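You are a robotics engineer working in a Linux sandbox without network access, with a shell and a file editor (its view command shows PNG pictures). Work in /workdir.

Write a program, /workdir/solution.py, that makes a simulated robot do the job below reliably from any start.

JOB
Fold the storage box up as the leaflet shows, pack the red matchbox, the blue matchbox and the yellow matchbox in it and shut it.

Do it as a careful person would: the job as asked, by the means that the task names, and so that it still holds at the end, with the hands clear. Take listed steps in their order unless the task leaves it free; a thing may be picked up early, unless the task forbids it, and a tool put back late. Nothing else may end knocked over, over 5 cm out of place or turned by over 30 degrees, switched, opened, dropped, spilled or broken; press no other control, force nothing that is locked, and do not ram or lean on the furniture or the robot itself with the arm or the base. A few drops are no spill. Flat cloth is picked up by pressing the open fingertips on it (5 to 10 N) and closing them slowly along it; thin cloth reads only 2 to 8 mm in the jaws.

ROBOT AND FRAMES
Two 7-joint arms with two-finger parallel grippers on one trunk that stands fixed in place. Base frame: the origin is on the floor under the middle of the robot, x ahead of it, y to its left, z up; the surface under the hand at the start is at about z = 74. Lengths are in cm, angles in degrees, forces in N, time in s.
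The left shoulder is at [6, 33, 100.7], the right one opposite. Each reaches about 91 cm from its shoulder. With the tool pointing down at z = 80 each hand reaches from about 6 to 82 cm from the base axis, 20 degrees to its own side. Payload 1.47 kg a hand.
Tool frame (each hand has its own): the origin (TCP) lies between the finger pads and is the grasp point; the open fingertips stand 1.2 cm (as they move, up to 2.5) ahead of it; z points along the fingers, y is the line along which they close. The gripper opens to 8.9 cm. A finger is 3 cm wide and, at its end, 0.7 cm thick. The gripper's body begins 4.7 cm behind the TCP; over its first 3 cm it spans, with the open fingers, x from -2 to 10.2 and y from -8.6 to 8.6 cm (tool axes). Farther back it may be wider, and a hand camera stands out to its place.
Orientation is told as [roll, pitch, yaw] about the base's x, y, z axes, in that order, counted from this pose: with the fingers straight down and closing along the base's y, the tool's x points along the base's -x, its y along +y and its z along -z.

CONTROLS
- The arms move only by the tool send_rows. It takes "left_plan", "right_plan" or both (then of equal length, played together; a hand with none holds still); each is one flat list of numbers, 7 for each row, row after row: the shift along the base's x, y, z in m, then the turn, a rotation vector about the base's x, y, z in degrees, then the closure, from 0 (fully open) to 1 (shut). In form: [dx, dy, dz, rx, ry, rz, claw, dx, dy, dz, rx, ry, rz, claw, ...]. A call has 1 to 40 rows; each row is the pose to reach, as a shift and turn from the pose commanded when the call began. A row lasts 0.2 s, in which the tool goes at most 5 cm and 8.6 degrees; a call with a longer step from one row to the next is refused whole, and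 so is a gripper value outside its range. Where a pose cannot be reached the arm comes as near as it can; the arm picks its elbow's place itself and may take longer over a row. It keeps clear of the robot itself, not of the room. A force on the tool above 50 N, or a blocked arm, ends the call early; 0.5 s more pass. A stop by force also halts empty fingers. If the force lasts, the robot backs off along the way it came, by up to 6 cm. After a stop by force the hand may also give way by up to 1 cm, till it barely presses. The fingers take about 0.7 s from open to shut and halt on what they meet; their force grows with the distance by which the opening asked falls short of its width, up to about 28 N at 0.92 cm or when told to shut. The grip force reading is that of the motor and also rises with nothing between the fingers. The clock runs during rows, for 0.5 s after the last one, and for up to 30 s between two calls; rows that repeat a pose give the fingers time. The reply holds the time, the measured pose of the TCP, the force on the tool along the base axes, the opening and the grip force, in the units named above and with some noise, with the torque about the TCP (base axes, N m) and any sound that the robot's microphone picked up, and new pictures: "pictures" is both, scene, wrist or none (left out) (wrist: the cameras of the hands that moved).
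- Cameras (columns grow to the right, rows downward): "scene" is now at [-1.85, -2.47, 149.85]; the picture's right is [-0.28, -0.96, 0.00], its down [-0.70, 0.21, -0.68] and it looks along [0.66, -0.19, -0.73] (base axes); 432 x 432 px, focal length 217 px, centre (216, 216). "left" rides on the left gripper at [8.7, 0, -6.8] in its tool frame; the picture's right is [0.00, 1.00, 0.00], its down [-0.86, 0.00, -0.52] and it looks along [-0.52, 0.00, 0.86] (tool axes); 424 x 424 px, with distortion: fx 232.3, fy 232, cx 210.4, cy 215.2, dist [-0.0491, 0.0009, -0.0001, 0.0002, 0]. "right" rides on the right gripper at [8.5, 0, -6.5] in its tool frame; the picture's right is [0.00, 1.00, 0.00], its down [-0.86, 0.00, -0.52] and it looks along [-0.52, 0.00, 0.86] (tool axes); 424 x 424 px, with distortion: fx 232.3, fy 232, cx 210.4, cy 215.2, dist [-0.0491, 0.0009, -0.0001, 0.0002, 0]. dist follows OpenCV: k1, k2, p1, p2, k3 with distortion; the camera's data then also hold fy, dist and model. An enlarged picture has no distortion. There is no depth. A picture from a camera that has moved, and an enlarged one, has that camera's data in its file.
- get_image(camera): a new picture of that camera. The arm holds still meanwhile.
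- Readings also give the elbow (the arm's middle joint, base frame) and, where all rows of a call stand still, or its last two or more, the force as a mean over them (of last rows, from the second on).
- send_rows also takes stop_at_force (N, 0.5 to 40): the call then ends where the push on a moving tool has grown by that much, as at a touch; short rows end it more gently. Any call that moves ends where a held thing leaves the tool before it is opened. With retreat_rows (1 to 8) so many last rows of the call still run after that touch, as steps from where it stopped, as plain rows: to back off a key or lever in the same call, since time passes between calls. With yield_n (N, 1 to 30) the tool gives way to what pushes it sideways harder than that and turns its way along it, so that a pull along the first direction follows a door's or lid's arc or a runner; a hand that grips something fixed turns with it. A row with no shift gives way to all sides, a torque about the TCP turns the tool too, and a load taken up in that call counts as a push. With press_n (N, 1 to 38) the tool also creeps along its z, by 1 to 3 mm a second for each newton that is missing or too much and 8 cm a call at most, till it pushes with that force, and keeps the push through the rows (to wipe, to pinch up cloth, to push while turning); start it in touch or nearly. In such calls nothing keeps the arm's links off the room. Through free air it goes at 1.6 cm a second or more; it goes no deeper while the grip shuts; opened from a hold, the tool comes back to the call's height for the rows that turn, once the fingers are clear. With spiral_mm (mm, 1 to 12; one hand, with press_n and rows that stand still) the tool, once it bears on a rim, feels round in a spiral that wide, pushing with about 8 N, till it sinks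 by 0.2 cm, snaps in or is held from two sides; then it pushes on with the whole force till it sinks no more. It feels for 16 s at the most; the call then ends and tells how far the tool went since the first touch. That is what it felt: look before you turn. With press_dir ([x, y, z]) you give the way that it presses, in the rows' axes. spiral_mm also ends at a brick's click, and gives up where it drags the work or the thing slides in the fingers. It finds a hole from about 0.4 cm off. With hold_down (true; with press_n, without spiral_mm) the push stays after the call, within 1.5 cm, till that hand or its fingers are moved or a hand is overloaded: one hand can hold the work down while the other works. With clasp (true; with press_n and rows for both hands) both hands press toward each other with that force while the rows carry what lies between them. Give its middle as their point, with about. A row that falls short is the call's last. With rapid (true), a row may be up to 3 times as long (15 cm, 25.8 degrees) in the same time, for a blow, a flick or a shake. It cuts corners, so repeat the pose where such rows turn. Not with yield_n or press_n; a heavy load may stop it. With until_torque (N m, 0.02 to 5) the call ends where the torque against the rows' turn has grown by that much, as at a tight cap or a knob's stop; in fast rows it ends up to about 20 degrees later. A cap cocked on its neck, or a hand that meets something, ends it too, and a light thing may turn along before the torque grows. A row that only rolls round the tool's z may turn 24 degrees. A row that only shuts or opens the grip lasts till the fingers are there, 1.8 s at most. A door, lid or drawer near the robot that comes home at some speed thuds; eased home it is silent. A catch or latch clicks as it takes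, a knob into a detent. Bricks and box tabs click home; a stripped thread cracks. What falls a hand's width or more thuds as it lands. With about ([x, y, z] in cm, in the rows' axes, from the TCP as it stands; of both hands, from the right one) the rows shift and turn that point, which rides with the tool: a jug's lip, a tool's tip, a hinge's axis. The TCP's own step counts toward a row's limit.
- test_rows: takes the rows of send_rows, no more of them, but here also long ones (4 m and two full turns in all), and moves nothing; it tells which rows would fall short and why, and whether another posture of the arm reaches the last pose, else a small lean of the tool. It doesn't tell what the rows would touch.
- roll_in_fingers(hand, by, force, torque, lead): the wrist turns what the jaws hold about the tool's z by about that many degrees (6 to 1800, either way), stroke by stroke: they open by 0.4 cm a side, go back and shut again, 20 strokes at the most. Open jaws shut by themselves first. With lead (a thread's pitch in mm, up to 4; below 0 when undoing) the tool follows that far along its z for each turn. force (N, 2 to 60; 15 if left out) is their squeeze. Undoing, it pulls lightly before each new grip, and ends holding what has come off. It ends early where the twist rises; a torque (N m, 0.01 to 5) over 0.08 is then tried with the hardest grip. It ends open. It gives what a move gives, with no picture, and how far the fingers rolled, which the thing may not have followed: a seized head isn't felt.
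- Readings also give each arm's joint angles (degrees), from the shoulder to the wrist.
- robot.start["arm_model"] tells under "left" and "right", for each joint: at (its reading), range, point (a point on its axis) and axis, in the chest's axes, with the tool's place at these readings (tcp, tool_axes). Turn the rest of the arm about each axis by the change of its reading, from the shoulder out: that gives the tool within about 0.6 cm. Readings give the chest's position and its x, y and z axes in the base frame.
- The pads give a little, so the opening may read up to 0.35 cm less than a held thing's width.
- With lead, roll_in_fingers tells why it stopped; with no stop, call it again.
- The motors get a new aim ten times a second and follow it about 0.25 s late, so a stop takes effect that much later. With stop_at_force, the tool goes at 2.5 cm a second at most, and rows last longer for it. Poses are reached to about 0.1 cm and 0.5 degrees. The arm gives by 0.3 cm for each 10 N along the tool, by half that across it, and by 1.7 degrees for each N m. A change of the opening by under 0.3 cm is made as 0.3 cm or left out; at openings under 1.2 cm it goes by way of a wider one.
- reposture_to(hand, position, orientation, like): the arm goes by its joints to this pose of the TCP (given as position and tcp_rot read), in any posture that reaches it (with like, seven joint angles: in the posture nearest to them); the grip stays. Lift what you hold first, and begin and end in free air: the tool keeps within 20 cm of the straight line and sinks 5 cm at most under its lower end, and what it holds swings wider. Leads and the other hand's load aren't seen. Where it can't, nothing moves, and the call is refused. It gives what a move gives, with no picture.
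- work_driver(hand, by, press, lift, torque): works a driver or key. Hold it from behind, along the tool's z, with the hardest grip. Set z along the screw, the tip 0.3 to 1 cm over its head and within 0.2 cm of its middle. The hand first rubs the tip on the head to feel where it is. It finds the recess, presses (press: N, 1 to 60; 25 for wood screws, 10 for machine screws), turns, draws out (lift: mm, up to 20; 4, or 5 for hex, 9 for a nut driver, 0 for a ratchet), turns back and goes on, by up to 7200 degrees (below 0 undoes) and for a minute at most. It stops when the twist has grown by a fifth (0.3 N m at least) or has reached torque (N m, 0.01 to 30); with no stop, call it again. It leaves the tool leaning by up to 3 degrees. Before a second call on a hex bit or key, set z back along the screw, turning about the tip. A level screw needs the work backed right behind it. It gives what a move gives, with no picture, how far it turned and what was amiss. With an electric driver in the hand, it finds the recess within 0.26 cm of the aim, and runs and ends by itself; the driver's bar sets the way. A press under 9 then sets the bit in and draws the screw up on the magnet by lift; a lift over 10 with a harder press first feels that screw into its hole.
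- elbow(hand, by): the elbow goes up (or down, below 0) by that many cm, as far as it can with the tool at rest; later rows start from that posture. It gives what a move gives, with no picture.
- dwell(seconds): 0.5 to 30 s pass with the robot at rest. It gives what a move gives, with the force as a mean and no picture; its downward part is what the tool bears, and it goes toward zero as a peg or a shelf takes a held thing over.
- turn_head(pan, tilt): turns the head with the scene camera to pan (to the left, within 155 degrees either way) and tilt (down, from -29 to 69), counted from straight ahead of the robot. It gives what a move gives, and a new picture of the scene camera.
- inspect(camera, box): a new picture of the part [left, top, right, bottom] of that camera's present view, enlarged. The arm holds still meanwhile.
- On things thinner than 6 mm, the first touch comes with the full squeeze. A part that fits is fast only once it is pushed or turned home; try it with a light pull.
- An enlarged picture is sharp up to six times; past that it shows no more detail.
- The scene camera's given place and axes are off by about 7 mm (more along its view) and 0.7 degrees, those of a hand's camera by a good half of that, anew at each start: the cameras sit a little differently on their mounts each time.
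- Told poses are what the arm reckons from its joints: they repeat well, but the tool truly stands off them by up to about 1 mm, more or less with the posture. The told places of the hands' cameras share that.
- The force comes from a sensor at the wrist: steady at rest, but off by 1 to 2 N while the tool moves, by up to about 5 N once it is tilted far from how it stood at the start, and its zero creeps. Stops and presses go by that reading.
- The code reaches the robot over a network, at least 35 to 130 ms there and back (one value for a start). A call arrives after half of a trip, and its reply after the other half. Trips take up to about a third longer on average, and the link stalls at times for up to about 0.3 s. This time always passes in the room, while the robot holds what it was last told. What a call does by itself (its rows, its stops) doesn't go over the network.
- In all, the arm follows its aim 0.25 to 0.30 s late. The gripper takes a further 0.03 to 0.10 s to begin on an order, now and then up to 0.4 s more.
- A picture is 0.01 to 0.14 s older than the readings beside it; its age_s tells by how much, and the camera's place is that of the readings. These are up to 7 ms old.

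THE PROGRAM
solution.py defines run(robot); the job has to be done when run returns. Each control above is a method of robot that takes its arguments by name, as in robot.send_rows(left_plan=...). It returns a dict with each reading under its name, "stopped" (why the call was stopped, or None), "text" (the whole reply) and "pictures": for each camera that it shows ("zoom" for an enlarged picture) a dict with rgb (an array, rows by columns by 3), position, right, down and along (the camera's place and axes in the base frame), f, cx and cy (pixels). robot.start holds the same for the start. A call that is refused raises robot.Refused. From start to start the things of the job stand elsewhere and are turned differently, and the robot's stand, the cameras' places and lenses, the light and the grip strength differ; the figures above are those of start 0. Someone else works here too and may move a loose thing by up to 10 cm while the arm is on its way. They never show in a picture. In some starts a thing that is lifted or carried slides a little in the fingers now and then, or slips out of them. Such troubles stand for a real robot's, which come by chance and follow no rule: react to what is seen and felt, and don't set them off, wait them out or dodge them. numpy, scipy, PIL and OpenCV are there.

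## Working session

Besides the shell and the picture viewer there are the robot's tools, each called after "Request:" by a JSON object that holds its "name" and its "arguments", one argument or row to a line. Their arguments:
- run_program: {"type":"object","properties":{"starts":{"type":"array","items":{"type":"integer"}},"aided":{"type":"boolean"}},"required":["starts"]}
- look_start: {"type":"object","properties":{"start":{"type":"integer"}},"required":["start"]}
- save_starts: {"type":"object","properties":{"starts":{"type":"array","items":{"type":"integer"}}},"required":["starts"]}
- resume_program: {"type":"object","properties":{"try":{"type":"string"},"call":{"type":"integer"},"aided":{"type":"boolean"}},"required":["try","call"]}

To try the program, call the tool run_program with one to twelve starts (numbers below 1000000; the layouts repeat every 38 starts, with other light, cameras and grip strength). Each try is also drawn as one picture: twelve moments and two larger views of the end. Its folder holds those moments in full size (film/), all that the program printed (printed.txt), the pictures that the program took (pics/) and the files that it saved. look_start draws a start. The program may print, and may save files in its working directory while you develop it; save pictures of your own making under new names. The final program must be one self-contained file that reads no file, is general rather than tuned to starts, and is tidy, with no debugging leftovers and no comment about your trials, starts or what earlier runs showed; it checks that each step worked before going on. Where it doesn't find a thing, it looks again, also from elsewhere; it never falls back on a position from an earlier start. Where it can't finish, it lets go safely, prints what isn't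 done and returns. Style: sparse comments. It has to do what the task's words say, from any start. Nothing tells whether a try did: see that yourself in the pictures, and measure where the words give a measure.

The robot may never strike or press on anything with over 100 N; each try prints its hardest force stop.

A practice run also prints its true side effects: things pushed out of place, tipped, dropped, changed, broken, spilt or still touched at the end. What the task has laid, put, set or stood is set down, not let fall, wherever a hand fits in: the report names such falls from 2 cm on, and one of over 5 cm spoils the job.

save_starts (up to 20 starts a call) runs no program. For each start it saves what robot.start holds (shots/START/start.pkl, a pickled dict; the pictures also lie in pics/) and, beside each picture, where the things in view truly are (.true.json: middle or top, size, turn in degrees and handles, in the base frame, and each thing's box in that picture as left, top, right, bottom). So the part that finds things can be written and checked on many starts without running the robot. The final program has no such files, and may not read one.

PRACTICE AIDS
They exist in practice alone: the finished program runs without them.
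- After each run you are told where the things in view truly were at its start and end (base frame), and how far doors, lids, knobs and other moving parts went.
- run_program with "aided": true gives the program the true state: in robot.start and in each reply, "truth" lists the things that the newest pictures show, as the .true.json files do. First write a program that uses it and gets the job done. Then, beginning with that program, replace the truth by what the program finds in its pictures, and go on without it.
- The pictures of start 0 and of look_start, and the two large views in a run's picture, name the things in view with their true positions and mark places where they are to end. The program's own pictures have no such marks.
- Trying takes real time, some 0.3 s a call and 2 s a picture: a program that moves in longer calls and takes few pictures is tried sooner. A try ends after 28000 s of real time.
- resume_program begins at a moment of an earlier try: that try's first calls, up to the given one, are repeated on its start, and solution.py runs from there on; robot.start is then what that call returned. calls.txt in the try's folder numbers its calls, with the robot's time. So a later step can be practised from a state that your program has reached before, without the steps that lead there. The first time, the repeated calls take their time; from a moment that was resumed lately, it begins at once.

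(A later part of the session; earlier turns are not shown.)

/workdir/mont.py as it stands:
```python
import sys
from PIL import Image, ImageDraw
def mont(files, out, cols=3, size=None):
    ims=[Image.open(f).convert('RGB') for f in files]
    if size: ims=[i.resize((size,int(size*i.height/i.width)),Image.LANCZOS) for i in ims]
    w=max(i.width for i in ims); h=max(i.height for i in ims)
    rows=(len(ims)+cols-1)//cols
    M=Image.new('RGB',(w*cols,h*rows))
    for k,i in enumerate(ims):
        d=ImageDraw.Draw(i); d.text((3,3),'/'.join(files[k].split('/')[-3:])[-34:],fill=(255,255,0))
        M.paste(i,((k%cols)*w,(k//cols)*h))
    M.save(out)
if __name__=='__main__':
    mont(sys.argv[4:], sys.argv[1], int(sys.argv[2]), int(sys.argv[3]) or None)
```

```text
truly, parts that move: storage box left inner wall turns from 90 (shut) to 0 (open) degrees: -0 at the start, -0 to 105.7 on the way, 91.7 at the end; storage box left front ear turns from 90 (shut) to 0 (open) degrees: -0 at the start, -3.7 to 160.9 on the way, 89.5 at the end; storage box right front ear turns from 90 (shut) to 0 (open) degrees: -0 at the start, -3.7 to 164.1 on the way, 89.5 at the end; storage box left wall top turns from 90 (shut) to 0 (open) degrees: -0 at the start, -0.2 to 97.4 on the way, 87.6 at the end; storage box front wall turns from 90 (shut) to 0 (open) degrees: -0 at the start, -0 to 139.4 on the way, 89.7 at the end; storage box left outer wall turns from 90 (shut) to 0 (open) degrees: -0 at the start, -0.2 to 90.4 on the way, 89.5 at the end; storage box right outer wall turns from 90 (shut) to 0 (open) degrees: -0 at the start, -0 to 90.5 on the way, 89.5 at the end; storage box right wall top turns from 90 (shut) to 0 (open) degrees: 0 at the start, 0 to 103.6 on the way,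 89.1 at the end
The box is folded, packed and shut.

start 136: the program ran to its end; ended at 1088 s after 570 calls; force stops 0; side effects: none; picture: runs/096_start136/film.png
truly, at the start (base frame, cm): storage box middle [57.8, -31.3, 74.1], turned -67.0 degrees; red matchbox middle [64.9, -5.5, 74.8], turned 93.0 degrees; storage box inside top [58.2, -31.2, 74.2], turned -67.0 degrees; blue matchbox middle [75.6, -45.6, 74.8], turned 82.0 degrees; yellow matchbox middle [77.3, 5.1, 74.8], turned 61.0 degrees; short paste brush middle [69.4, 6.5, 83.6], turned -90.0 degrees; storage box front wall middle [50.4, -34.4, 74.1], turned to 0.0 degrees (shut 90.0, open 0.0); yellow little drawer middle [61.0, 15.5, 79.2], turned 0.0 degrees; storage box right front ear middle [54.6, -44.2, 74.1], turned to -0.0 degrees (shut 90.0, open 0.0); storage box left front ear middle [46.4, -24.5, 74.1], turned to -0.0 degrees (shut 90.0, open 0.0); storage box left inner wall middle [51.2, -15.5, 74.1], turned to 0.0 degrees (shut 90.0, open 0.0); glue pot middle [68.5, 6.5, 77.3], turned -90.0 degrees; storage box left wall top middle [52.4, -18.2, 74.1], turned to 0.0 degrees (shut 90.0, open 0.0); storage box right outer wall middle [62.1, -41.7, 74.1], turned to -0.0 degrees (shut 90.0, open 0.0); storage box left outer wall middle [53.5, -20.9, 74.1], turned to -0.0 degrees (shut 90.0, open 0.0); storage box right wall top middle [63.3, -44.5, 74.1], turned to 0.0 degrees (shut 90.0, open 0.0)
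truly, at the end (base frame, cm): storage box middle [54.5, -26.6, 74.1], turned -83.0 degrees; red matchbox middle [55.2, -31.5, 75.0], turned -172.0 degrees; storage box inside top [54.9, -26.5, 74.2], turned -83.0 degrees; blue matchbox middle [53.7, -21.5, 75.0], turned 6.0 degrees; yellow matchbox middle [54.6, -26.6, 75.0], turned 7.0 degrees; storage box right wall top middle [55.6, -34.9, 79.5], turned to 88.4 degrees (shut 90.0, open 0.0); storage box left wall top middle [53.5, -18.3, 79.5], turned to 87.4 degrees (shut 90.0, open 0.0); storage box left front ear middle [50.5, -18.7, 76.7], turned to 89.5 degrees (shut 90.0, open 0.0); storage box right outer wall middle [55.7, -35.1, 76.8], turned to 89.5 degrees (shut 90.0, open 0.0); storage box left outer wall middle [53.4, -18.0, 76.8], turned to 89.5 degrees (shut 90.0, open 0.0); storage box right lid wing middle [55.5, -34.2, 77.3], turned to 90.7 degrees (shut 90.0, open 0.0); storage box left lid wing middle [53.5, -18.9, 77.3], turned to 90.4 degrees (shut 90.0, open 0.0); storage box right inner wall middle [55.6, -34.6, 76.9], turned to 90.8 degrees (shut 90.0, open 0.0); storage box left inner wall middle [53.5, -18.5, 76.9], turned to 91.8 degrees (shut 90.0, open 0.0); storage box right back ear middle [58.6, -34.5, 76.6], turned to 89.5 degrees (shut 90.0, open 0.0); storage box left back ear middle [56.4, -17.9, 76.6], turned to 89.5 degrees (shut 90.0, open 0.0)
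truly, parts that move: storage box front wall turns from 90 (shut) to 0 (open) degrees: 0 at the start, 0 to 141.6 on the way, 89.7 at the end; storage box right front ear turns from 90 (shut) to 0 (open) degrees: -0 at the start, -7.7 to 159.3 on the way, 89.5 at the end; storage box left front ear turns from 90 (shut) to 0 (open) degrees: -0 at the start, -7.7 to 163.8 on the way, 89.5 at the end; storage box left inner wall turns from 90 (shut) to 0 (open) degrees: 0 at the start, 0 to 93.6 on the way, 91.8 at the end; storage box left wall top turns from 90 (shut) to 0 (open) degrees: 0 at the start, -0.3 to 102.6 on the way, 87.4 at the end; storage box right outer wall turns from 90 (shut) to 0 (open) degrees: -0 at the start, -0 to 90.4 on the way, 89.5 at the end; storage box left outer wall turns from 90 (shut) to 0 (open) degrees: -0 at the start, -0.2 to 90.5 on the way, 89.5 at the end; storage box right wall top turns from 90 (shut) to 0 (open) degrees: 0 at the start, 0 to 103.4 on the way, 88.4 at the end
The box is folded, packed and shut.

start 137: the program ran to its end; ended at 1150 s after 590 calls; force stops 0; side effects: none; picture: runs/096_start137/film.png
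truly, at the start (base frame, cm): storage box middle [50.5, -22.1, 74.1], turned -78.0 degrees; red matchbox middle [66.3, -0.8, 74.8], turned -10.0 degrees; storage box inside top [50.9, -22.0, 74.2], turned -78.0 degrees; blue matchbox middle [75.8, -44.4, 74.8], turned 83.0 degrees; yellow matchbox middle [76.1, 3.8, 74.8], turned 166.0 degrees; storage box right front ear middle [45.0, -34.2, 74.1], turned to -0.0 degrees (shut 90.0, open 0.0); yellow little drawer middle [56.0, 15.5, 79.2], turned 0.0 degrees; storage box right wall top middle [53.5, -36.0, 74.1], turned to 0.0 degrees (shut 90.0, open 0.0); storage box right inner wall middle [54.1, -38.9, 74.1], turned to 0.0 degrees (shut 90.0, open 0.0); storage box right outer wall middle [52.9, -33.2, 74.1], turned to -0.0 degrees (shut 90.0, open 0.0); short paste brush middle [64.4, 6.5, 83.6], turned -90.0 degrees; storage box front wall middle [42.7, -23.8, 74.1], turned to 0.0 degrees (shut 90.0, open 0.0); storage box left inner wall middle [47.0, -5.4, 74.1], turned to 0.0 degrees (shut 90.0, open 0.0); storage box right back ear middle [60.5, -30.9, 74.1], turned to 0.0 degrees (shut 90.0, open 0.0); storage box left wall top middle [47.6, -8.2, 74.1], turned to 0.0 degrees (shut 90.0, open 0.0); storage box left front ear middle [40.6, -13.3, 74.1], turned to -0.0 degrees (shut 90.0, open 0.0)
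truly, at the end (base frame, cm): storage box middle [48.8, -28.3, 74.1], turned -81.0 degrees; red matchbox middle [49.1, -33.4, 75.0], turned 9.0 degrees; storage box inside top [49.2, -28.2, 74.2], turned -81.0 degrees; blue matchbox middle [47.8, -23.4, 75.0], turned 7.0 degrees; yellow matchbox middle [48.5, -28.4, 75.0], turned -171.0 degrees; storage box right wall top middle [50.0, -36.6, 79.5], turned to 89.2 degrees (shut 90.0, open 0.0); storage box left wall top middle [47.5, -20.0, 79.5], turned to 87.2 degrees (shut 90.0, open 0.0); storage box right front ear middle [47.1, -37.0, 76.6], turned to 89.5 degrees (shut 90.0, open 0.0); storage box right outer wall middle [50.1, -36.8, 76.8], turned to 89.5 degrees (shut 90.0, open 0.0); storage box right lid wing middle [49.9, -36.0, 77.3], turned to 88.9 degrees (shut 90.0, open 0.0); storage box left front ear middle [44.5, -20.5, 76.6], turned to 89.5 degrees (shut 90.0, open 0.0); storage box right inner wall middle [50.0, -36.3, 76.9], turned to 90.1 degrees (shut 90.0, open 0.0); storage box left outer wall middle [47.5, -19.8, 76.8], turned to 89.5 degrees (shut 90.0, open 0.0); storage box left lid wing middle [47.5, -20.6, 77.3], turned to 88.9 degrees (shut 90.0, open 0.0); storage box left inner wall middle [47.5, -20.3, 76.9], turned to 92.1 degrees (shut 90.0, open 0.0); storage box right back ear middle [53.0, -36.1, 76.6], turned to 89.5 degrees (shut 90.0, open 0.0)
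truly, parts that move: storage box right front ear turns from 90 (shut) to 0 (open) degrees: -0 at the start, -8 to 163.1 on the way, 89.5 at the end; storage box right wall top turns from 90 (shut) to 0 (open) degrees: 0 at the start, 0 to 103.5 on the way, 89.2 at the end; storage box right inner wall turns from 90 (shut) to 0 (open) degrees: 0 at the start, 0 to 94.3 on the way, 90.1 at the end; storage box right outer wall turns from 90 (shut) to 0 (open) degrees: -0 at the start, -0 to 90.4 on the way, 89.5 at the end; storage box front wall turns from 90 (shut) to 0 (open) degrees: 0 at the start, 0 to 141.7 on the way, 89.8 at the end; storage box left inner wall turns from 90 (shut) to 0 (open) degrees: 0 at the start, 0 to 100.2 on the way, 92.1 at the end; storage box right back ear turns from 90 (shut) to 0 (open) degrees: 0 at the start, -3.9 to 156.2 on the way, 89.5 at the end; storage box left wall top turns from 90 (shut) to 0 (open) degrees: 0 at the start, -0.3 to 102.8 on the way, 87.2 at the end
The box is folded, packed and shut.

start 138: the program ran to its end; ended at 1208 s after 612 calls; force stops 0; side effects: none; picture: runs/096_start138/film.png
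truly, at the start (base frame, cm): storage box middle [59.1, -27.9, 74.1], turned -116.0 degrees; red matchbox middle [72.9, -5.0, 74.8], turned -88.0 degrees; storage box inside top [59.5, -28.1, 74.2], turned -116.0 degrees; blue matchbox middle [79.5, -47.4, 75.0], turned -75.0 degrees; yellow matchbox middle [84.5, 3.4, 74.8], turned -69.0 degrees; short paste brush middle [69.4, 6.5, 83.6], turned -90.0 degrees; yellow little drawer middle [61.0, 15.5, 79.2], turned 0.0 degrees; storage box right inner wall middle [51.5, -43.3, 74.1], turned to 0.0 degrees (shut 90.0, open 0.0); storage box right wall top middle [52.8, -40.7, 74.1], turned to 0.0 degrees (shut 90.0, open 0.0); storage box right front ear middle [47.3, -34.0, 74.1], turned to -0.0 degrees (shut 90.0, open 0.0); storage box right outer wall middle [54.1, -38.0, 74.1], turned to 0.0 degrees (shut 90.0, open 0.0); glue pot middle [68.5, 6.5, 77.3], turned -90.0 degrees; storage box left front ear middle [56.7, -14.9, 74.1], turned to -0.0 degrees (shut 90.0, open 0.0); storage box right back ear middle [61.5, -41.0, 74.1], turned to 0.0 degrees (shut 90.0, open 0.0); storage box left inner wall middle [66.7, -12.6, 74.1], turned to -0.0 degrees (shut 90.0, open 0.0); storage box front wall middle [51.9, -24.4, 74.1], turned to -0.0 degrees (shut 90.0, open 0.0)
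truly, at the end (base frame, cm): storage box middle [53.7, -26.1, 74.1], turned -85.0 degrees; red matchbox middle [54.1, -30.8, 75.0], turned 4.0 degrees; storage box inside top [54.1, -26.1, 74.2], turned -85.0 degrees; blue matchbox middle [52.8, -22.0, 75.0], turned 6.0 degrees; yellow matchbox middle [53.5, -26.5, 75.0], turned 4.0 degrees; storage box left wall top middle [52.9, -17.8, 79.5], turned to 88.5 degrees (shut 90.0, open 0.0); storage box right wall top middle [54.4, -34.5, 79.5], turned to 87.7 degrees (shut 90.0, open 0.0); storage box left front ear middle [49.9, -18.1, 76.7], turned to 89.5 degrees (shut 90.0, open 0.0); storage box right front ear middle [51.4, -34.7, 76.7], turned to 89.5 degrees (shut 90.0, open 0.0); storage box left outer wall middle [52.9, -17.6, 76.8], turned to 89.5 degrees (shut 90.0, open 0.0); storage box right outer wall middle [54.5, -34.7, 76.8], turned to 89.5 degrees (shut 90.0, open 0.0); storage box right lid wing middle [54.3, -33.9, 77.3], turned to 88.8 degrees (shut 90.0, open 0.0); storage box left lid wing middle [52.9, -18.5, 77.3], turned to 93.5 degrees (shut 90.0, open 0.0); storage box left inner wall middle [52.9, -18.1, 76.9], turned to 90.7 degrees (shut 90.0, open 0.0); storage box left back ear middle [55.9, -17.5, 76.6], turned to 89.5 degrees (shut 90.0, open 0.0); storage box right back ear middle [57.4, -34.2, 76.6], turned to 89.5 degrees (shut 90.0, open 0.0)
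truly, parts that move: storage box right inner wall turns from 90 (shut) to 0 (open) degrees: 0 at the start, 0 to 95.7 on the way, 91.6 at the end; storage box right wall top turns from 90 (shut) to 0 (open) degrees: 0 at the start, 0 to 103.3 on the way, 87.7 at the end; storage box right front ear turns from 90 (shut) to 0 (open) degrees: -0 at the start, -4.1 to 160.1 on the way, 89.5 at the end; storage box right outer wall turns from 90 (shut) to 0 (open) degrees: 0 at the start, 0 to 90.4 on the way, 89.5 at the end; storage box left front ear turns from 90 (shut) to 0 (open) degrees: -0 at the start, -4.1 to 163.6 on the way, 89.5 at the end; storage box right back ear turns from 90 (shut) to 0 (open) degrees: 0 at the start, -3.5 to 160.5 on the way, 89.5 at the end; storage box left inner wall turns from 90 (shut) to 0 (open) degrees: -0 at the start, -0 to 99.4 on the way, 90.7 at the end; storage box front wall turns from 90 (shut) to 0 (open) degrees: -0 at the start, -0 to 139.7 on the way, 89.7 at the end
The box is folded, packed and shut.

start 162: the program ran to its end; ended at 1107 s after 586 calls; force stops 0; side effects: none; picture: runs/096_start162/film.png
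truly, at the start (base frame, cm): storage box middle [50.8, -26.6, 74.1], turned -113.0 degrees; red matchbox middle [67.0, -3.8, 74.8], turned -176.0 degrees; storage box inside top [51.2, -26.8, 74.2], turned -113.0 degrees; blue matchbox middle [70.0, -40.6, 75.0], turned 6.0 degrees; yellow matchbox middle [70.1, 6.7, 74.8], turned 55.0 degrees; storage box right inner wall middle [44.0, -42.3, 74.1], turned to -0.0 degrees (shut 90.0, open 0.0); storage box right wall top middle [45.2, -39.7, 74.1], turned to -0.0 degrees (shut 90.0, open 0.0); storage box right outer wall middle [46.3, -37.0, 74.1], turned to 0.0 degrees (shut 90.0, open 0.0); storage box right front ear middle [39.4, -33.3, 74.1], turned to -0.0 degrees (shut 90.0, open 0.0); short edging strip middle [56.5, 48.3, 75.7], turned -2.0 degrees; storage box right back ear middle [53.8, -39.5, 74.1], turned to 0.0 degrees (shut 90.0, open 0.0); short edging strip middle [56.5, 45.2, 75.7], turned 2.0 degrees; long edging strip middle [56.5, 42.1, 75.7], turned 1.0 degrees; storage box front wall middle [43.5, -23.4, 74.1], turned to 0.0 degrees (shut 90.0, open 0.0); storage box right lid wing middle [61.8, -42.0, 74.1], turned to 0.0 degrees (shut 90.0, open 0.0); storage box back wall middle [58.2, -29.8, 74.1], turned to -0.0 degrees (shut 90.0, open 0.0)
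truly, at the end (base frame, cm): red matchbox middle [43.9, -35.7, 75.0], turned -171.0 degrees; storage box right wall top middle [44.7, -39.0, 79.5], turned to 88.6 degrees (shut 90.0, open 0.0); storage box left wall top middle [42.1, -22.4, 79.5], turned to 88.8 degrees (shut 90.0, open 0.0); storage box right outer wall middle [44.8, -39.2, 76.8], turned to 89.5 degrees (shut 90.0, open 0.0); storage box left outer wall middle [42.1, -22.2, 76.8], turned to 89.5 degrees (shut 90.0, open 0.0); storage box right lid wing middle [44.6, -38.3, 77.3], turned to 90.8 degrees (shut 90.0, open 0.0); storage box left inner wall middle [42.1, -22.7, 76.9], turned to 90.5 degrees (shut 90.0, open 0.0); storage box lid middle [43.5, -30.7, 79.3], turned to 91.5 degrees (shut 90.0, open 0.0); storage box front wall middle [38.1, -31.6, 76.8], turned to 89.8 degrees (shut 90.0, open 0.0); short paste brush middle [59.4, 6.5, 83.6], turned -90.0 degrees; yellow little drawer middle [51.0, 15.5, 79.2], turned 0.0 degrees; glue pot middle [58.5, 6.5, 77.3], turned -90.0 degrees; orange round tray middle [39.7, -86.6, 75.2], turned -168.0 degrees; green round tray middle [50.5, -86.6, 75.2], turned 174.0 degrees; red little drawer middle [64.5, 15.0, 79.2], turned -86.0 degrees
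truly, parts that move: storage box right inner wall turns from 90 (shut) to 0 (open) degrees: -0 at the start, -0.1 to 103.3 on the way, 90.7 at the end; storage box right wall top turns from 90 (shut) to 0 (open) degrees: -0 at the start, -0 to 103.6 on the way, 88.6 at the end; storage box right outer wall turns from 90 (shut) to 0 (open) degrees: 0 at the start, 0 to 90.5 on the way, 89.5 at the end; storage box right front ear turns from 90 (shut) to 0 (open) degrees: -0 at the start, -5.7 to 165.1 on the way, 89.5 at the end; storage box right back ear turns from 90 (shut) to 0 (open) degrees: 0 at the start, -4.9 to 158.5 on the way, 89.5 at the end; storage box front wall turns from 90 (shut) to 0 (open) degrees: 0 at the start, 0 to 140.5 on the way, 89.8 at the end; storage box right lid wing turns from 90 (shut) to 0 (open) degrees: 0 at the start, -10.9 to 155.7 on the way, 90.8 at the end; storage box back wall turns from 90 (shut) to 0 (open) degrees: -0 at the start, -0 to 90.7 on the way, 90.7 at the end
Letting go because the front wall slipped out of the fingers.
The box is folded, packed and shut.

start 177: the program ran to its end; ended at 1058 s after 552 calls; force stops 0; side effects: none; picture: runs/096_start177/film.png
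truly, at the start (base frame, cm): storage box middle [38.1, -25.8, 74.1], turned -80.0 degrees; red matchbox middle [60.5, -15.5, 75.0], turned -7.0 degrees; storage box inside top [38.5, -25.8, 74.2], turned -80.0 degrees; blue matchbox middle [49.0, -54.9, 74.8], turned 30.0 degrees; yellow matchbox middle [61.0, -7.9, 74.8], turned -136.0 degrees; short paste brush middle [49.4, -3.5, 83.6], turned -90.0 degrees; storage box right inner wall middle [41.2, -42.7, 74.1], turned to -0.0 degrees (shut 90.0, open 0.0); storage box right wall top middle [40.7, -39.8, 74.1], turned to -0.0 degrees (shut 90.0, open 0.0); storage box right outer wall middle [40.2, -37.0, 74.1], turned to -0.0 degrees (shut 90.0, open 0.0); storage box right back ear middle [47.8, -34.9, 74.1], turned to -0.0 degrees (shut 90.0, open 0.0); storage box right front ear middle [32.3, -37.8, 74.1], turned to -0.0 degrees (shut 90.0, open 0.0); yellow little drawer middle [41.0, 5.5, 79.2], turned 0.0 degrees; storage box right lid wing middle [55.8, -32.5, 74.1], turned to 0.0 degrees (shut 90.0, open 0.0); glue pot middle [48.5, -3.5, 77.3], turned -90.0 degrees; storage box left inner wall middle [35.0, -9.0, 74.1], turned to -0.0 degrees (shut 90.0, open 0.0); storage box left wall top middle [35.5, -11.9, 74.1], turned to -0.0 degrees (shut 90.0, open 0.0)
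truly, at the end (base frame, cm): storage box middle [35.8, -32.8, 74.1], turned -73.0 degrees; red matchbox middle [37.0, -37.6, 75.0], turned 18.0 degrees; storage box inside top [36.2, -32.7, 74.2], turned -73.0 degrees; blue matchbox middle [34.0, -28.1, 75.0], turned 17.0 degrees; yellow matchbox middle [35.6, -32.8, 75.0], turned -162.0 degrees; storage box right wall top middle [38.2, -40.8, 79.5], turned to 88.1 degrees (shut 90.0, open 0.0); storage box left wall top middle [33.3, -24.8, 79.5], turned to 96.1 degrees (shut 90.0, open 0.0); storage box right front ear middle [35.3, -41.7, 76.7], turned to 89.5 degrees (shut 90.0, open 0.0); storage box right outer wall middle [38.3, -41.0, 76.8], turned to 89.5 degrees (shut 90.0, open 0.0); storage box left front ear middle [30.4, -25.7, 76.7], turned to 89.5 degrees (shut 90.0, open 0.0); storage box left outer wall middle [33.3, -24.6, 76.8], turned to 89.6 degrees (shut 90.0, open 0.0); storage box right lid wing middle [38.0, -40.2, 77.3], turned to 91.6 degrees (shut 90.0, open 0.0); storage box right inner wall middle [38.1, -40.6, 76.9], turned to 91.4 degrees (shut 90.0, open 0.0); storage box left lid wing middle [33.4, -25.3, 77.3], turned to 87.6 degrees (shut 90.0, open 0.0); storage box left inner wall middle [33.4, -25.0, 76.8], turned to 84.3 degrees (shut 90.0, open 0.0); storage box right back ear middle [41.1, -39.9, 76.6], turned to 89.5 degrees (shut 90.0, open 0.0)
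truly, parts that move: storage box right inner wall turns from 90 (shut) to 0 (open) degrees: -0 at the start, -0 to 97.4 on the way, 91.4 at the end; storage box right wall top turns from 90 (shut) to 0 (open) degrees: -0 at the start, -0 to 103.5 on the way, 88.1 at the end; storage box right outer wall turns from 90 (shut) to 0 (open) degrees: -0 at the start, -0 to 90.5 on the way, 89.5 at the end; storage box right back ear turns from 90 (shut) to 0 (open) degrees: -0 at the start, -4.2 to 159.6 on the way, 89.5 at the end; storage box right front ear turns from 90 (shut) to 0 (open) degrees: -0 at the start, -3.5 to 161.3 on the way, 89.5 at the end; storage box right lid wing turns from 90 (shut) to 0 (open) degrees: 0 at the start, -10.5 to 155.9 on the way, 91.6 at the end; storage box left inner wall turns from 90 (shut) to 0 (open) degrees: -0 at the start, -0 to 106 on the way, 84.3 at the end; storage box left wall top turns from 90 (shut) to 0 (open) degrees: -0 at the start, -0.3 to 97.1 on the way, 96.1 at the end
The box is folded, packed and shut.

start 181: the program ran to its end; ended at 1083 s after 540 calls; force stops 0; side effects: none; picture: runs/096_start181/film.png
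truly, at the start (base frame, cm): storage box middle [37.5, -25.4, 74.1], turned -125.0 degrees; red matchbox middle [60.7, -14.7, 74.8], turned 107.0 degrees; storage box inside top [37.8, -25.6, 74.2], turned -125.0 degrees; blue matchbox middle [55.5, -51.1, 74.8], turned 14.0 degrees; yellow matchbox middle [59.7, 1.6, 74.8], turned 114.0 degrees; short paste brush middle [49.4, 6.5, 83.6], turned -90.0 degrees; glue pot middle [48.5, 6.5, 77.3], turned -90.0 degrees; storage box right lid wing middle [45.1, -42.7, 74.1], turned to 0.0 degrees (shut 90.0, open 0.0); storage box right back ear middle [37.8, -38.7, 74.1], turned to 0.0 degrees (shut 90.0, open 0.0); yellow little drawer middle [41.0, 15.5, 79.2], turned 0.0 degrees; red little drawer middle [54.5, 15.0, 79.2], turned -86.0 degrees; storage box right inner wall middle [27.6, -39.4, 74.1], turned to 0.0 degrees (shut 90.0, open 0.0); storage box right wall top middle [29.3, -37.1, 74.1], turned to 0.0 degrees (shut 90.0, open 0.0); storage box right outer wall middle [31.0, -34.7, 74.1], turned to -0.0 degrees (shut 90.0, open 0.0); storage box left inner wall middle [47.3, -11.4, 74.1], turned to 0.0 degrees (shut 90.0, open 0.0); storage box lid middle [50.6, -34.6, 74.1], turned to -0.0 degrees (shut 90.0, open 0.0)
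truly, at the end (base frame, cm): storage box middle [37.1, -32.9, 74.1], turned -76.0 degrees; red matchbox middle [38.0, -37.7, 75.0], turned -162.0 degrees; yellow matchbox middle [36.8, -33.2, 75.0], turned -169.0 degrees; storage box right wall top middle [39.1, -41.1, 79.5], turned to 88.7 degrees (shut 90.0, open 0.0); storage box left wall top middle [35.2, -24.8, 79.5], turned to 88.3 degrees (shut 90.0, open 0.0); storage box left front ear middle [32.2, -25.5, 76.7], turned to 89.5 degrees (shut 90.0, open 0.0); storage box right outer wall middle [39.2, -41.3, 76.8], turned to 89.5 degrees (shut 90.0, open 0.0); storage box left outer wall middle [35.1, -24.6, 76.8], turned to 89.5 degrees (shut 90.0, open 0.0); storage box left lid wing middle [35.3, -25.4, 77.3], turned to 90.0 degrees (shut 90.0, open 0.0); storage box right lid wing middle [38.9, -40.4, 77.3], turned to 91.1 degrees (shut 90.0, open 0.0); storage box left inner wall middle [35.2, -25.1, 76.9], turned to 90.9 degrees (shut 90.0, open 0.0); storage box left back ear middle [38.1, -24.1, 76.6], turned to 89.5 degrees (shut 90.0, open 0.0); storage box lid middle [37.2, -32.9, 79.3], turned to 91.5 degrees (shut 90.0, open 0.0); storage box front wall middle [31.9, -34.2, 76.8], turned to 89.6 degrees (shut 90.0, open 0.0); storage box tuck flap middle [32.1, -34.1, 76.7], turned to 88.0 degrees (shut 90.0, open 0.0); storage box back wall middle [42.3, -31.7, 76.8], turned to 90.8 degrees (shut 90.0, open 0.0)
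truly, parts that move: storage box right lid wing turns from 90 (shut) to 0 (open) degrees: 0 at the start, -10.1 to 154.4 on the way, 91.1 at the end; storage box right back ear turns from 90 (shut) to 0 (open) degrees: 0 at the start, -4 to 163 on the way, 89.5 at the end; storage box right inner wall turns from 90 (shut) to 0 (open) degrees: 0 at the start, 0 to 99.5 on the way, 90.6 at the end; storage box right wall top turns from 90 (shut) to 0 (open) degrees: 0 at the start, 0 to 103.5 on the way, 88.7 at the end; storage box right outer wall turns from 90 (shut) to 0 (open) degrees: -0 at the start, -0 to 90.4 on the way, 89.5 at the end; storage box left inner wall turns from 90 (shut) to 0 (open) degrees: 0 at the start, 0 to 105.4 on the way, 90.9 at the end; storage box lid turns from 90 (shut) to 0 (open) degrees: -0 at the start, -3.1 to 91.5 on the way, 91.5 at the end; storage box back wall turns from 90 (shut) to 0 (open) degrees: -0 at the start, -0 to 90.8 on the way, 90.8 at the end
The box is folded, packed and shut.

start 190: the program ran to its end; ended at 1101 s after 568 calls; force stops 0; side effects: none; picture: runs/096_start190/film.png
truly, at the start (base frame, cm): storage box middle [48.3, -33.9, 74.1], turned -85.0 degrees; red matchbox middle [58.5, -11.3, 74.8], turned -7.0 degrees; storage box inside top [48.7, -33.9, 74.2], turned -85.0 degrees; blue matchbox middle [66.4, -51.8, 74.8], turned -1.0 degrees; yellow matchbox middle [74.0, -3.6, 74.8], turned -108.0 degrees; short paste brush middle [59.4, 1.5, 83.6], turned -90.0 degrees; yellow little drawer middle [51.0, 10.5, 79.2], turned 0.0 degrees; glue pot middle [58.5, 1.5, 77.3], turned -90.0 degrees; storage box left inner wall middle [46.9, -16.9, 74.1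], turned to 0.0 degrees (shut 90.0, open 0.0); storage box left wall top middle [47.1, -19.8, 74.1], turned to 0.0 degrees (shut 90.0, open 0.0); red little drawer middle [64.5, 10.0, 79.2], turned -86.0 degrees; storage box left outer wall middle [47.4, -22.7, 74.1], turned to -0.0 degrees (shut 90.0, open 0.0); storage box left back ear middle [55.3, -22.6, 74.1], turned to 0.0 degrees (shut 90.0, open 0.0); storage box left front ear middle [39.6, -24.0, 74.1], turned to -0.0 degrees (shut 90.0, open 0.0); storage box right front ear middle [41.4, -45.2, 74.1], turned to -0.0 degrees (shut 90.0, open 0.0); storage box right inner wall middle [49.8, -51.0, 74.1], turned to 0.0 degrees (shut 90.0, open 0.0)
truly, at the end (base frame, cm): storage box middle [44.9, -29.8, 74.1], turned -82.0 degrees; red matchbox middle [45.3, -34.6, 75.0], turned 10.0 degrees; storage box inside top [45.3, -29.8, 74.2], turned -82.0 degrees; yellow matchbox middle [44.6, -30.0, 75.0], turned -170.0 degrees; storage box right wall top middle [46.1, -38.1, 79.5], turned to 87.6 degrees (shut 90.0, open 0.0); storage box left wall top middle [43.8, -21.5, 79.5], turned to 88.4 degrees (shut 90.0, open 0.0); storage box right outer wall middle [46.1, -38.4, 76.8], turned to 89.5 degrees (shut 90.0, open 0.0); storage box left front ear middle [40.8, -22.0, 76.7], turned to 89.5 degrees (shut 90.0, open 0.0); storage box right lid wing middle [45.9, -37.5, 77.3], turned to 90.6 degrees (shut 90.0, open 0.0); storage box left outer wall middle [43.7, -21.3, 76.8], turned to 89.5 degrees (shut 90.0, open 0.0); storage box left lid wing middle [43.8, -22.2, 77.3], turned to 90.5 degrees (shut 90.0, open 0.0); storage box left inner wall middle [43.8, -21.8, 76.9], turned to 90.8 degrees (shut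 90.0, open 0.0); storage box right back ear middle [49.0, -37.7, 76.6], turned to 89.5 degrees (shut 90.0, open 0.0); storage box left back ear middle [46.7, -21.1, 76.6], turned to 89.5 degrees (shut 90.0, open 0.0); storage box lid middle [45.0, -29.8, 79.3], turned to 91.5 degrees (shut 90.0, open 0.0); short paste brush middle [59.4, 1.5, 83.6], turned -90.0 degrees
truly, parts that move: storage box left inner wall turns from 90 (shut) to 0 (open) degrees: 0 at the start, 0 to 105.1 on the way, 90.8 at the end; storage box left wall top turns from 90 (shut) to 0 (open) degrees: 0 at the start, -0.3 to 102.4 on the way, 88.4 at the end; storage box left outer wall turns from 90 (shut) to 0 (open) degrees: -0 at the start, -0.2 to 90.5 on the way, 89.5 at the end; storage box left back ear turns from 90 (shut) to 0 (open) degrees: 0 at the start, -4.2 to 161.4 on the way, 89.5 at the end; storage box left front ear turns from 90 (shut) to 0 (open) degrees: -0 at the start, -3.9 to 164.5 on the way, 89.5 at the end; storage box right front ear turns from 90 (shut) to 0 (open) degrees: -0 at the start, -3.9 to 161.6 on the way, 89.5 at the end; storage box right inner wall turns from 90 (shut) to 0 (open) degrees: 0 at the start, 0 to 92.5 on the way, 91.8 at the end; storage box right wall top turns from 90 (shut) to 0 (open) degrees: 0 at the start, 0 to 103.4 on the way, 87.6 at the end
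The box is folded, packed and shut.

start 218: the program ran to its end; ended at 1064 s after 540 calls; force stops 0; side effects: none; picture: runs/096_start218/film.png
truly, at the start (base frame, cm): storage box middle [47.2, -23.9, 74.1], turned -106.0 degrees; red matchbox middle [61.3, -1.0, 74.8], turned -10.0 degrees; storage box inside top [47.6, -24.0, 74.2], turned -106.0 degrees; blue matchbox middle [67.7, -46.1, 74.8], turned 112.0 degrees; yellow matchbox middle [64.6, -9.3, 74.8], turned -148.0 degrees; short paste brush middle [59.4, 6.5, 83.6], turned -90.0 degrees; yellow little drawer middle [51.0, 15.5, 79.2], turned 0.0 degrees; glue pot middle [58.5, 6.5, 77.3], turned -90.0 degrees; storage box left inner wall middle [51.8, -7.4, 74.1], turned to 0.0 degrees (shut 90.0, open 0.0); storage box left wall top middle [51.0, -10.2, 74.1], turned to 0.0 degrees (shut 90.0, open 0.0); red little drawer middle [64.5, 15.0, 79.2], turned -86.0 degrees; storage box left front ear middle [42.5, -11.5, 74.1], turned to -0.0 degrees (shut 90.0, open 0.0); storage box right inner wall middle [42.6, -40.4, 74.1], turned to 0.0 degrees (shut 90.0, open 0.0); storage box left outer wall middle [50.2, -13.0, 74.1], turned to -0.0 degrees (shut 90.0, open 0.0); storage box right wall top middle [43.3, -37.6, 74.1], turned to 0.0 degrees (shut 90.0, open 0.0); storage box right outer wall middle [44.1, -34.8, 74.1], turned to -0.0 degrees (shut 90.0, open 0.0)
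truly, at the end (base frame, cm): storage box middle [43.5, -30.1, 74.1], turned -82.0 degrees; red matchbox middle [43.8, -34.9, 75.0], turned 9.0 degrees; yellow matchbox middle [43.3, -30.1, 75.0], turned -171.0 degrees; storage box right wall top middle [44.7, -38.4, 79.5], turned to 88.8 degrees (shut 90.0, open 0.0); storage box left wall top middle [42.2, -21.8, 79.5], turned to 88.9 degrees (shut 90.0, open 0.0); storage box right outer wall middle [44.7, -38.6, 76.8], turned to 89.5 degrees (shut 90.0, open 0.0); storage box left front ear middle [39.2, -22.3, 76.7], turned to 89.5 degrees (shut 90.0, open 0.0); storage box right lid wing middle [44.5, -37.7, 77.3], turned to 92.2 degrees (shut 90.0, open 0.0); storage box left outer wall middle [42.2, -21.6, 76.8], turned to 89.5 degrees (shut 90.0, open 0.0); storage box left lid wing middle [42.3, -22.4, 77.3], turned to 89.0 degrees (shut 90.0, open 0.0); storage box left inner wall middle [42.3, -22.1, 76.9], turned to 90.4 degrees (shut 90.0, open 0.0); storage box right back ear middle [47.6, -37.9, 76.6], turned to 89.5 degrees (shut 90.0, open 0.0); storage box left back ear middle [45.2, -21.4, 76.6], turned to 89.5 degrees (shut 90.0, open 0.0); storage box lid middle [43.5, -30.1, 79.3], turned to 91.5 degrees (shut 90.0, open 0.0); storage box front wall middle [38.1, -30.9, 76.8], turned to 89.7 degrees (shut 90.0, open 0.0); storage box tuck flap middle [38.3, -30.8, 76.7], turned to 88.0 degrees (shut 90.0, open 0.0)
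truly, parts that move: storage box left inner wall turns from 90 (shut) to 0 (open) degrees: 0 at the start, 0 to 101.8 on the way, 90.4 at the end; storage box left wall top turns from 90 (shut) to 0 (open) degrees: 0 at the start, -0.4 to 102.1 on the way, 88.9 at the end; storage box left front ear turns from 90 (shut) to 0 (open) degrees: -0 at the start, -4.7 to 165.2 on the way, 89.5 at the end; storage box right inner wall turns from 90 (shut) to 0 (open) degrees: 0 at the start, 0 to 106.9 on the way, 90.4 at the end; storage box left outer wall turns from 90 (shut) to 0 (open) degrees: -0 at the start, -0 to 90.4 on the way, 89.5 at the end; storage box right wall top turns from 90 (shut) to 0 (open) degrees: 0 at the start, 0 to 103.6 on the way, 88.8 at the end; storage box right outer wall turns from 90 (shut) to 0 (open) degrees: -0 at the start, -0 to 90.4 on the way, 89.5 at the end; storage box right back ear turns from 90 (shut) to 0 (open) degrees: 0 at the start, -4 to 161.2 on the way, 89.5 at the end
The box is folded, packed and shut.

start 224: the program ran to its end; ended at 1161 s after 590 calls; force stops 0; side effects: none; picture: runs/096_start224/film.png
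truly, at the start (base frame, cm): storage box middle [59.7, -28.2, 74.1], turned -125.0 degrees; red matchbox middle [81.1, -13.4, 74.8], turned 14.0 degrees; storage box inside top [60.0, -28.4, 74.2], turned -125.0 degrees; blue matchbox middle [85.1, -47.0, 74.8], turned 101.0 degrees; yellow matchbox middle [66.6, -1.7, 74.8], turned -8.0 degrees; short paste brush middle [69.4, 6.5, 83.6], turned -90.0 degrees; yellow little drawer middle [61.0, 15.5, 79.2], turned 0.0 degrees; storage box right inner wall middle [50.0, -42.3, 74.1], turned to 0.0 degrees (shut 90.0, open 0.0); storage box left front ear middle [59.3, -14.9, 74.1], turned to -0.0 degrees (shut 90.0, open 0.0); storage box right wall top middle [51.6, -39.9, 74.1], turned to 0.0 degrees (shut 90.0, open 0.0); glue pot middle [68.5, 6.5, 77.3], turned -90.0 degrees; storage box right outer wall middle [53.3, -37.5, 74.1], turned to -0.0 degrees (shut 90.0, open 0.0); storage box right front ear middle [47.2, -32.5, 74.1], turned to -0.0 degrees (shut 90.0, open 0.0); storage box front wall middle [53.1, -23.6, 74.1], turned to 0.0 degrees (shut 90.0, open 0.0); storage box right back ear middle [60.2, -41.4, 74.1], turned to 0.0 degrees (shut 90.0, open 0.0); storage box left wall top middle [67.8, -16.4, 74.1], turned to 0.0 degrees (shut 90.0, open 0.0)
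truly, at the end (base frame, cm): storage box middle [54.3, -26.8, 74.1], turned -87.0 degrees; red matchbox middle [54.4, -32.0, 75.0], turned 3.0 degrees; storage box inside top [54.7, -26.7, 74.2], turned -87.0 degrees; blue matchbox middle [54.0, -21.8, 75.0], turned -178.0 degrees; yellow matchbox middle [54.3, -26.9, 75.0], turned 2.0 degrees; storage box right wall top middle [54.7, -35.1, 79.5], turned to 88.5 degrees (shut 90.0, open 0.0); storage box left wall top middle [53.9, -18.4, 79.5], turned to 88.2 degrees (shut 90.0, open 0.0); storage box right front ear middle [51.7, -35.2, 76.6], turned to 89.5 degrees (shut 90.0, open 0.0); storage box left front ear middle [50.9, -18.5, 76.6], turned to 89.5 degrees (shut 90.0, open 0.0); storage box right outer wall middle [54.7, -35.3, 76.8], turned to 89.5 degrees (shut 90.0, open 0.0); storage box left outer wall middle [53.9, -18.2, 76.8], turned to 89.5 degrees (shut 90.0, open 0.0); storage box right lid wing middle [54.7, -34.5, 77.3], turned to 88.9 degrees (shut 90.0, open 0.0); storage box left lid wing middle [53.9, -19.0, 77.3], turned to 89.7 degrees (shut 90.0, open 0.0); storage box left inner wall middle [54.0, -18.7, 76.9], turned to 91.1 degrees (shut 90.0, open 0.0); storage box left back ear middle [56.9, -18.3, 76.6], turned to 89.5 degrees (shut 90.0, open 0.0); storage box right back ear middle [57.7, -35.0, 76.6], turned to 89.5 degrees (shut 90.0, open 0.0)
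truly, parts that move: storage box right inner wall turns from 90 (shut) to 0 (open) degrees: 0 at the start, 0 to 103 on the way, 90.7 at the end; storage box left front ear turns from 90 (shut) to 0 (open) degrees: -0 at the start, -5.7 to 164.6 on the way, 89.5 at the end; storage box right wall top turns from 90 (shut) to 0 (open) degrees: 0 at the start, 0 to 102.9 on the way, 88.5 at the end; storage box right outer wall turns from 90 (shut) to 0 (open) degrees: -0 at the start, -0 to 90.3 on the way, 89.5 at the end; storage box right front ear turns from 90 (shut) to 0 (open) degrees: -0 at the start, -5.7 to 160.7 on the way, 89.5 at the end; storage box front wall turns from 90 (shut) to 0 (open) degrees: 0 at the start, 0 to 140.5 on the way, 89.8 at the end; storage box right back ear turns from 90 (shut) to 0 (open) degrees: 0 at the start, -3.3 to 159.6 on the way, 89.5 at the end; storage box left wall top turns from 90 (shut) to 0 (open) degrees: 0 at the start, -0.4 to 102.6 on the way, 88.2 at the end
The box is folded, packed and shut.
```

```bash
cd /workdir; python - <<'E'
import glob, os
from mont import mont
S=[124,134,135,136,137,138,162,177,181,190,218,224]
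packed,last=[],[]
for s in S:
    f=sorted(glob.glob(f'runs/096_start{s}/pics/*_right.png'))
    packed.append(f[-5]); last.append(f[-1])
mont(packed,'tmp/packed096.png',4,380); mont(last,'tmp/last096.png',4,380)
E
```

```text
(no output)
```

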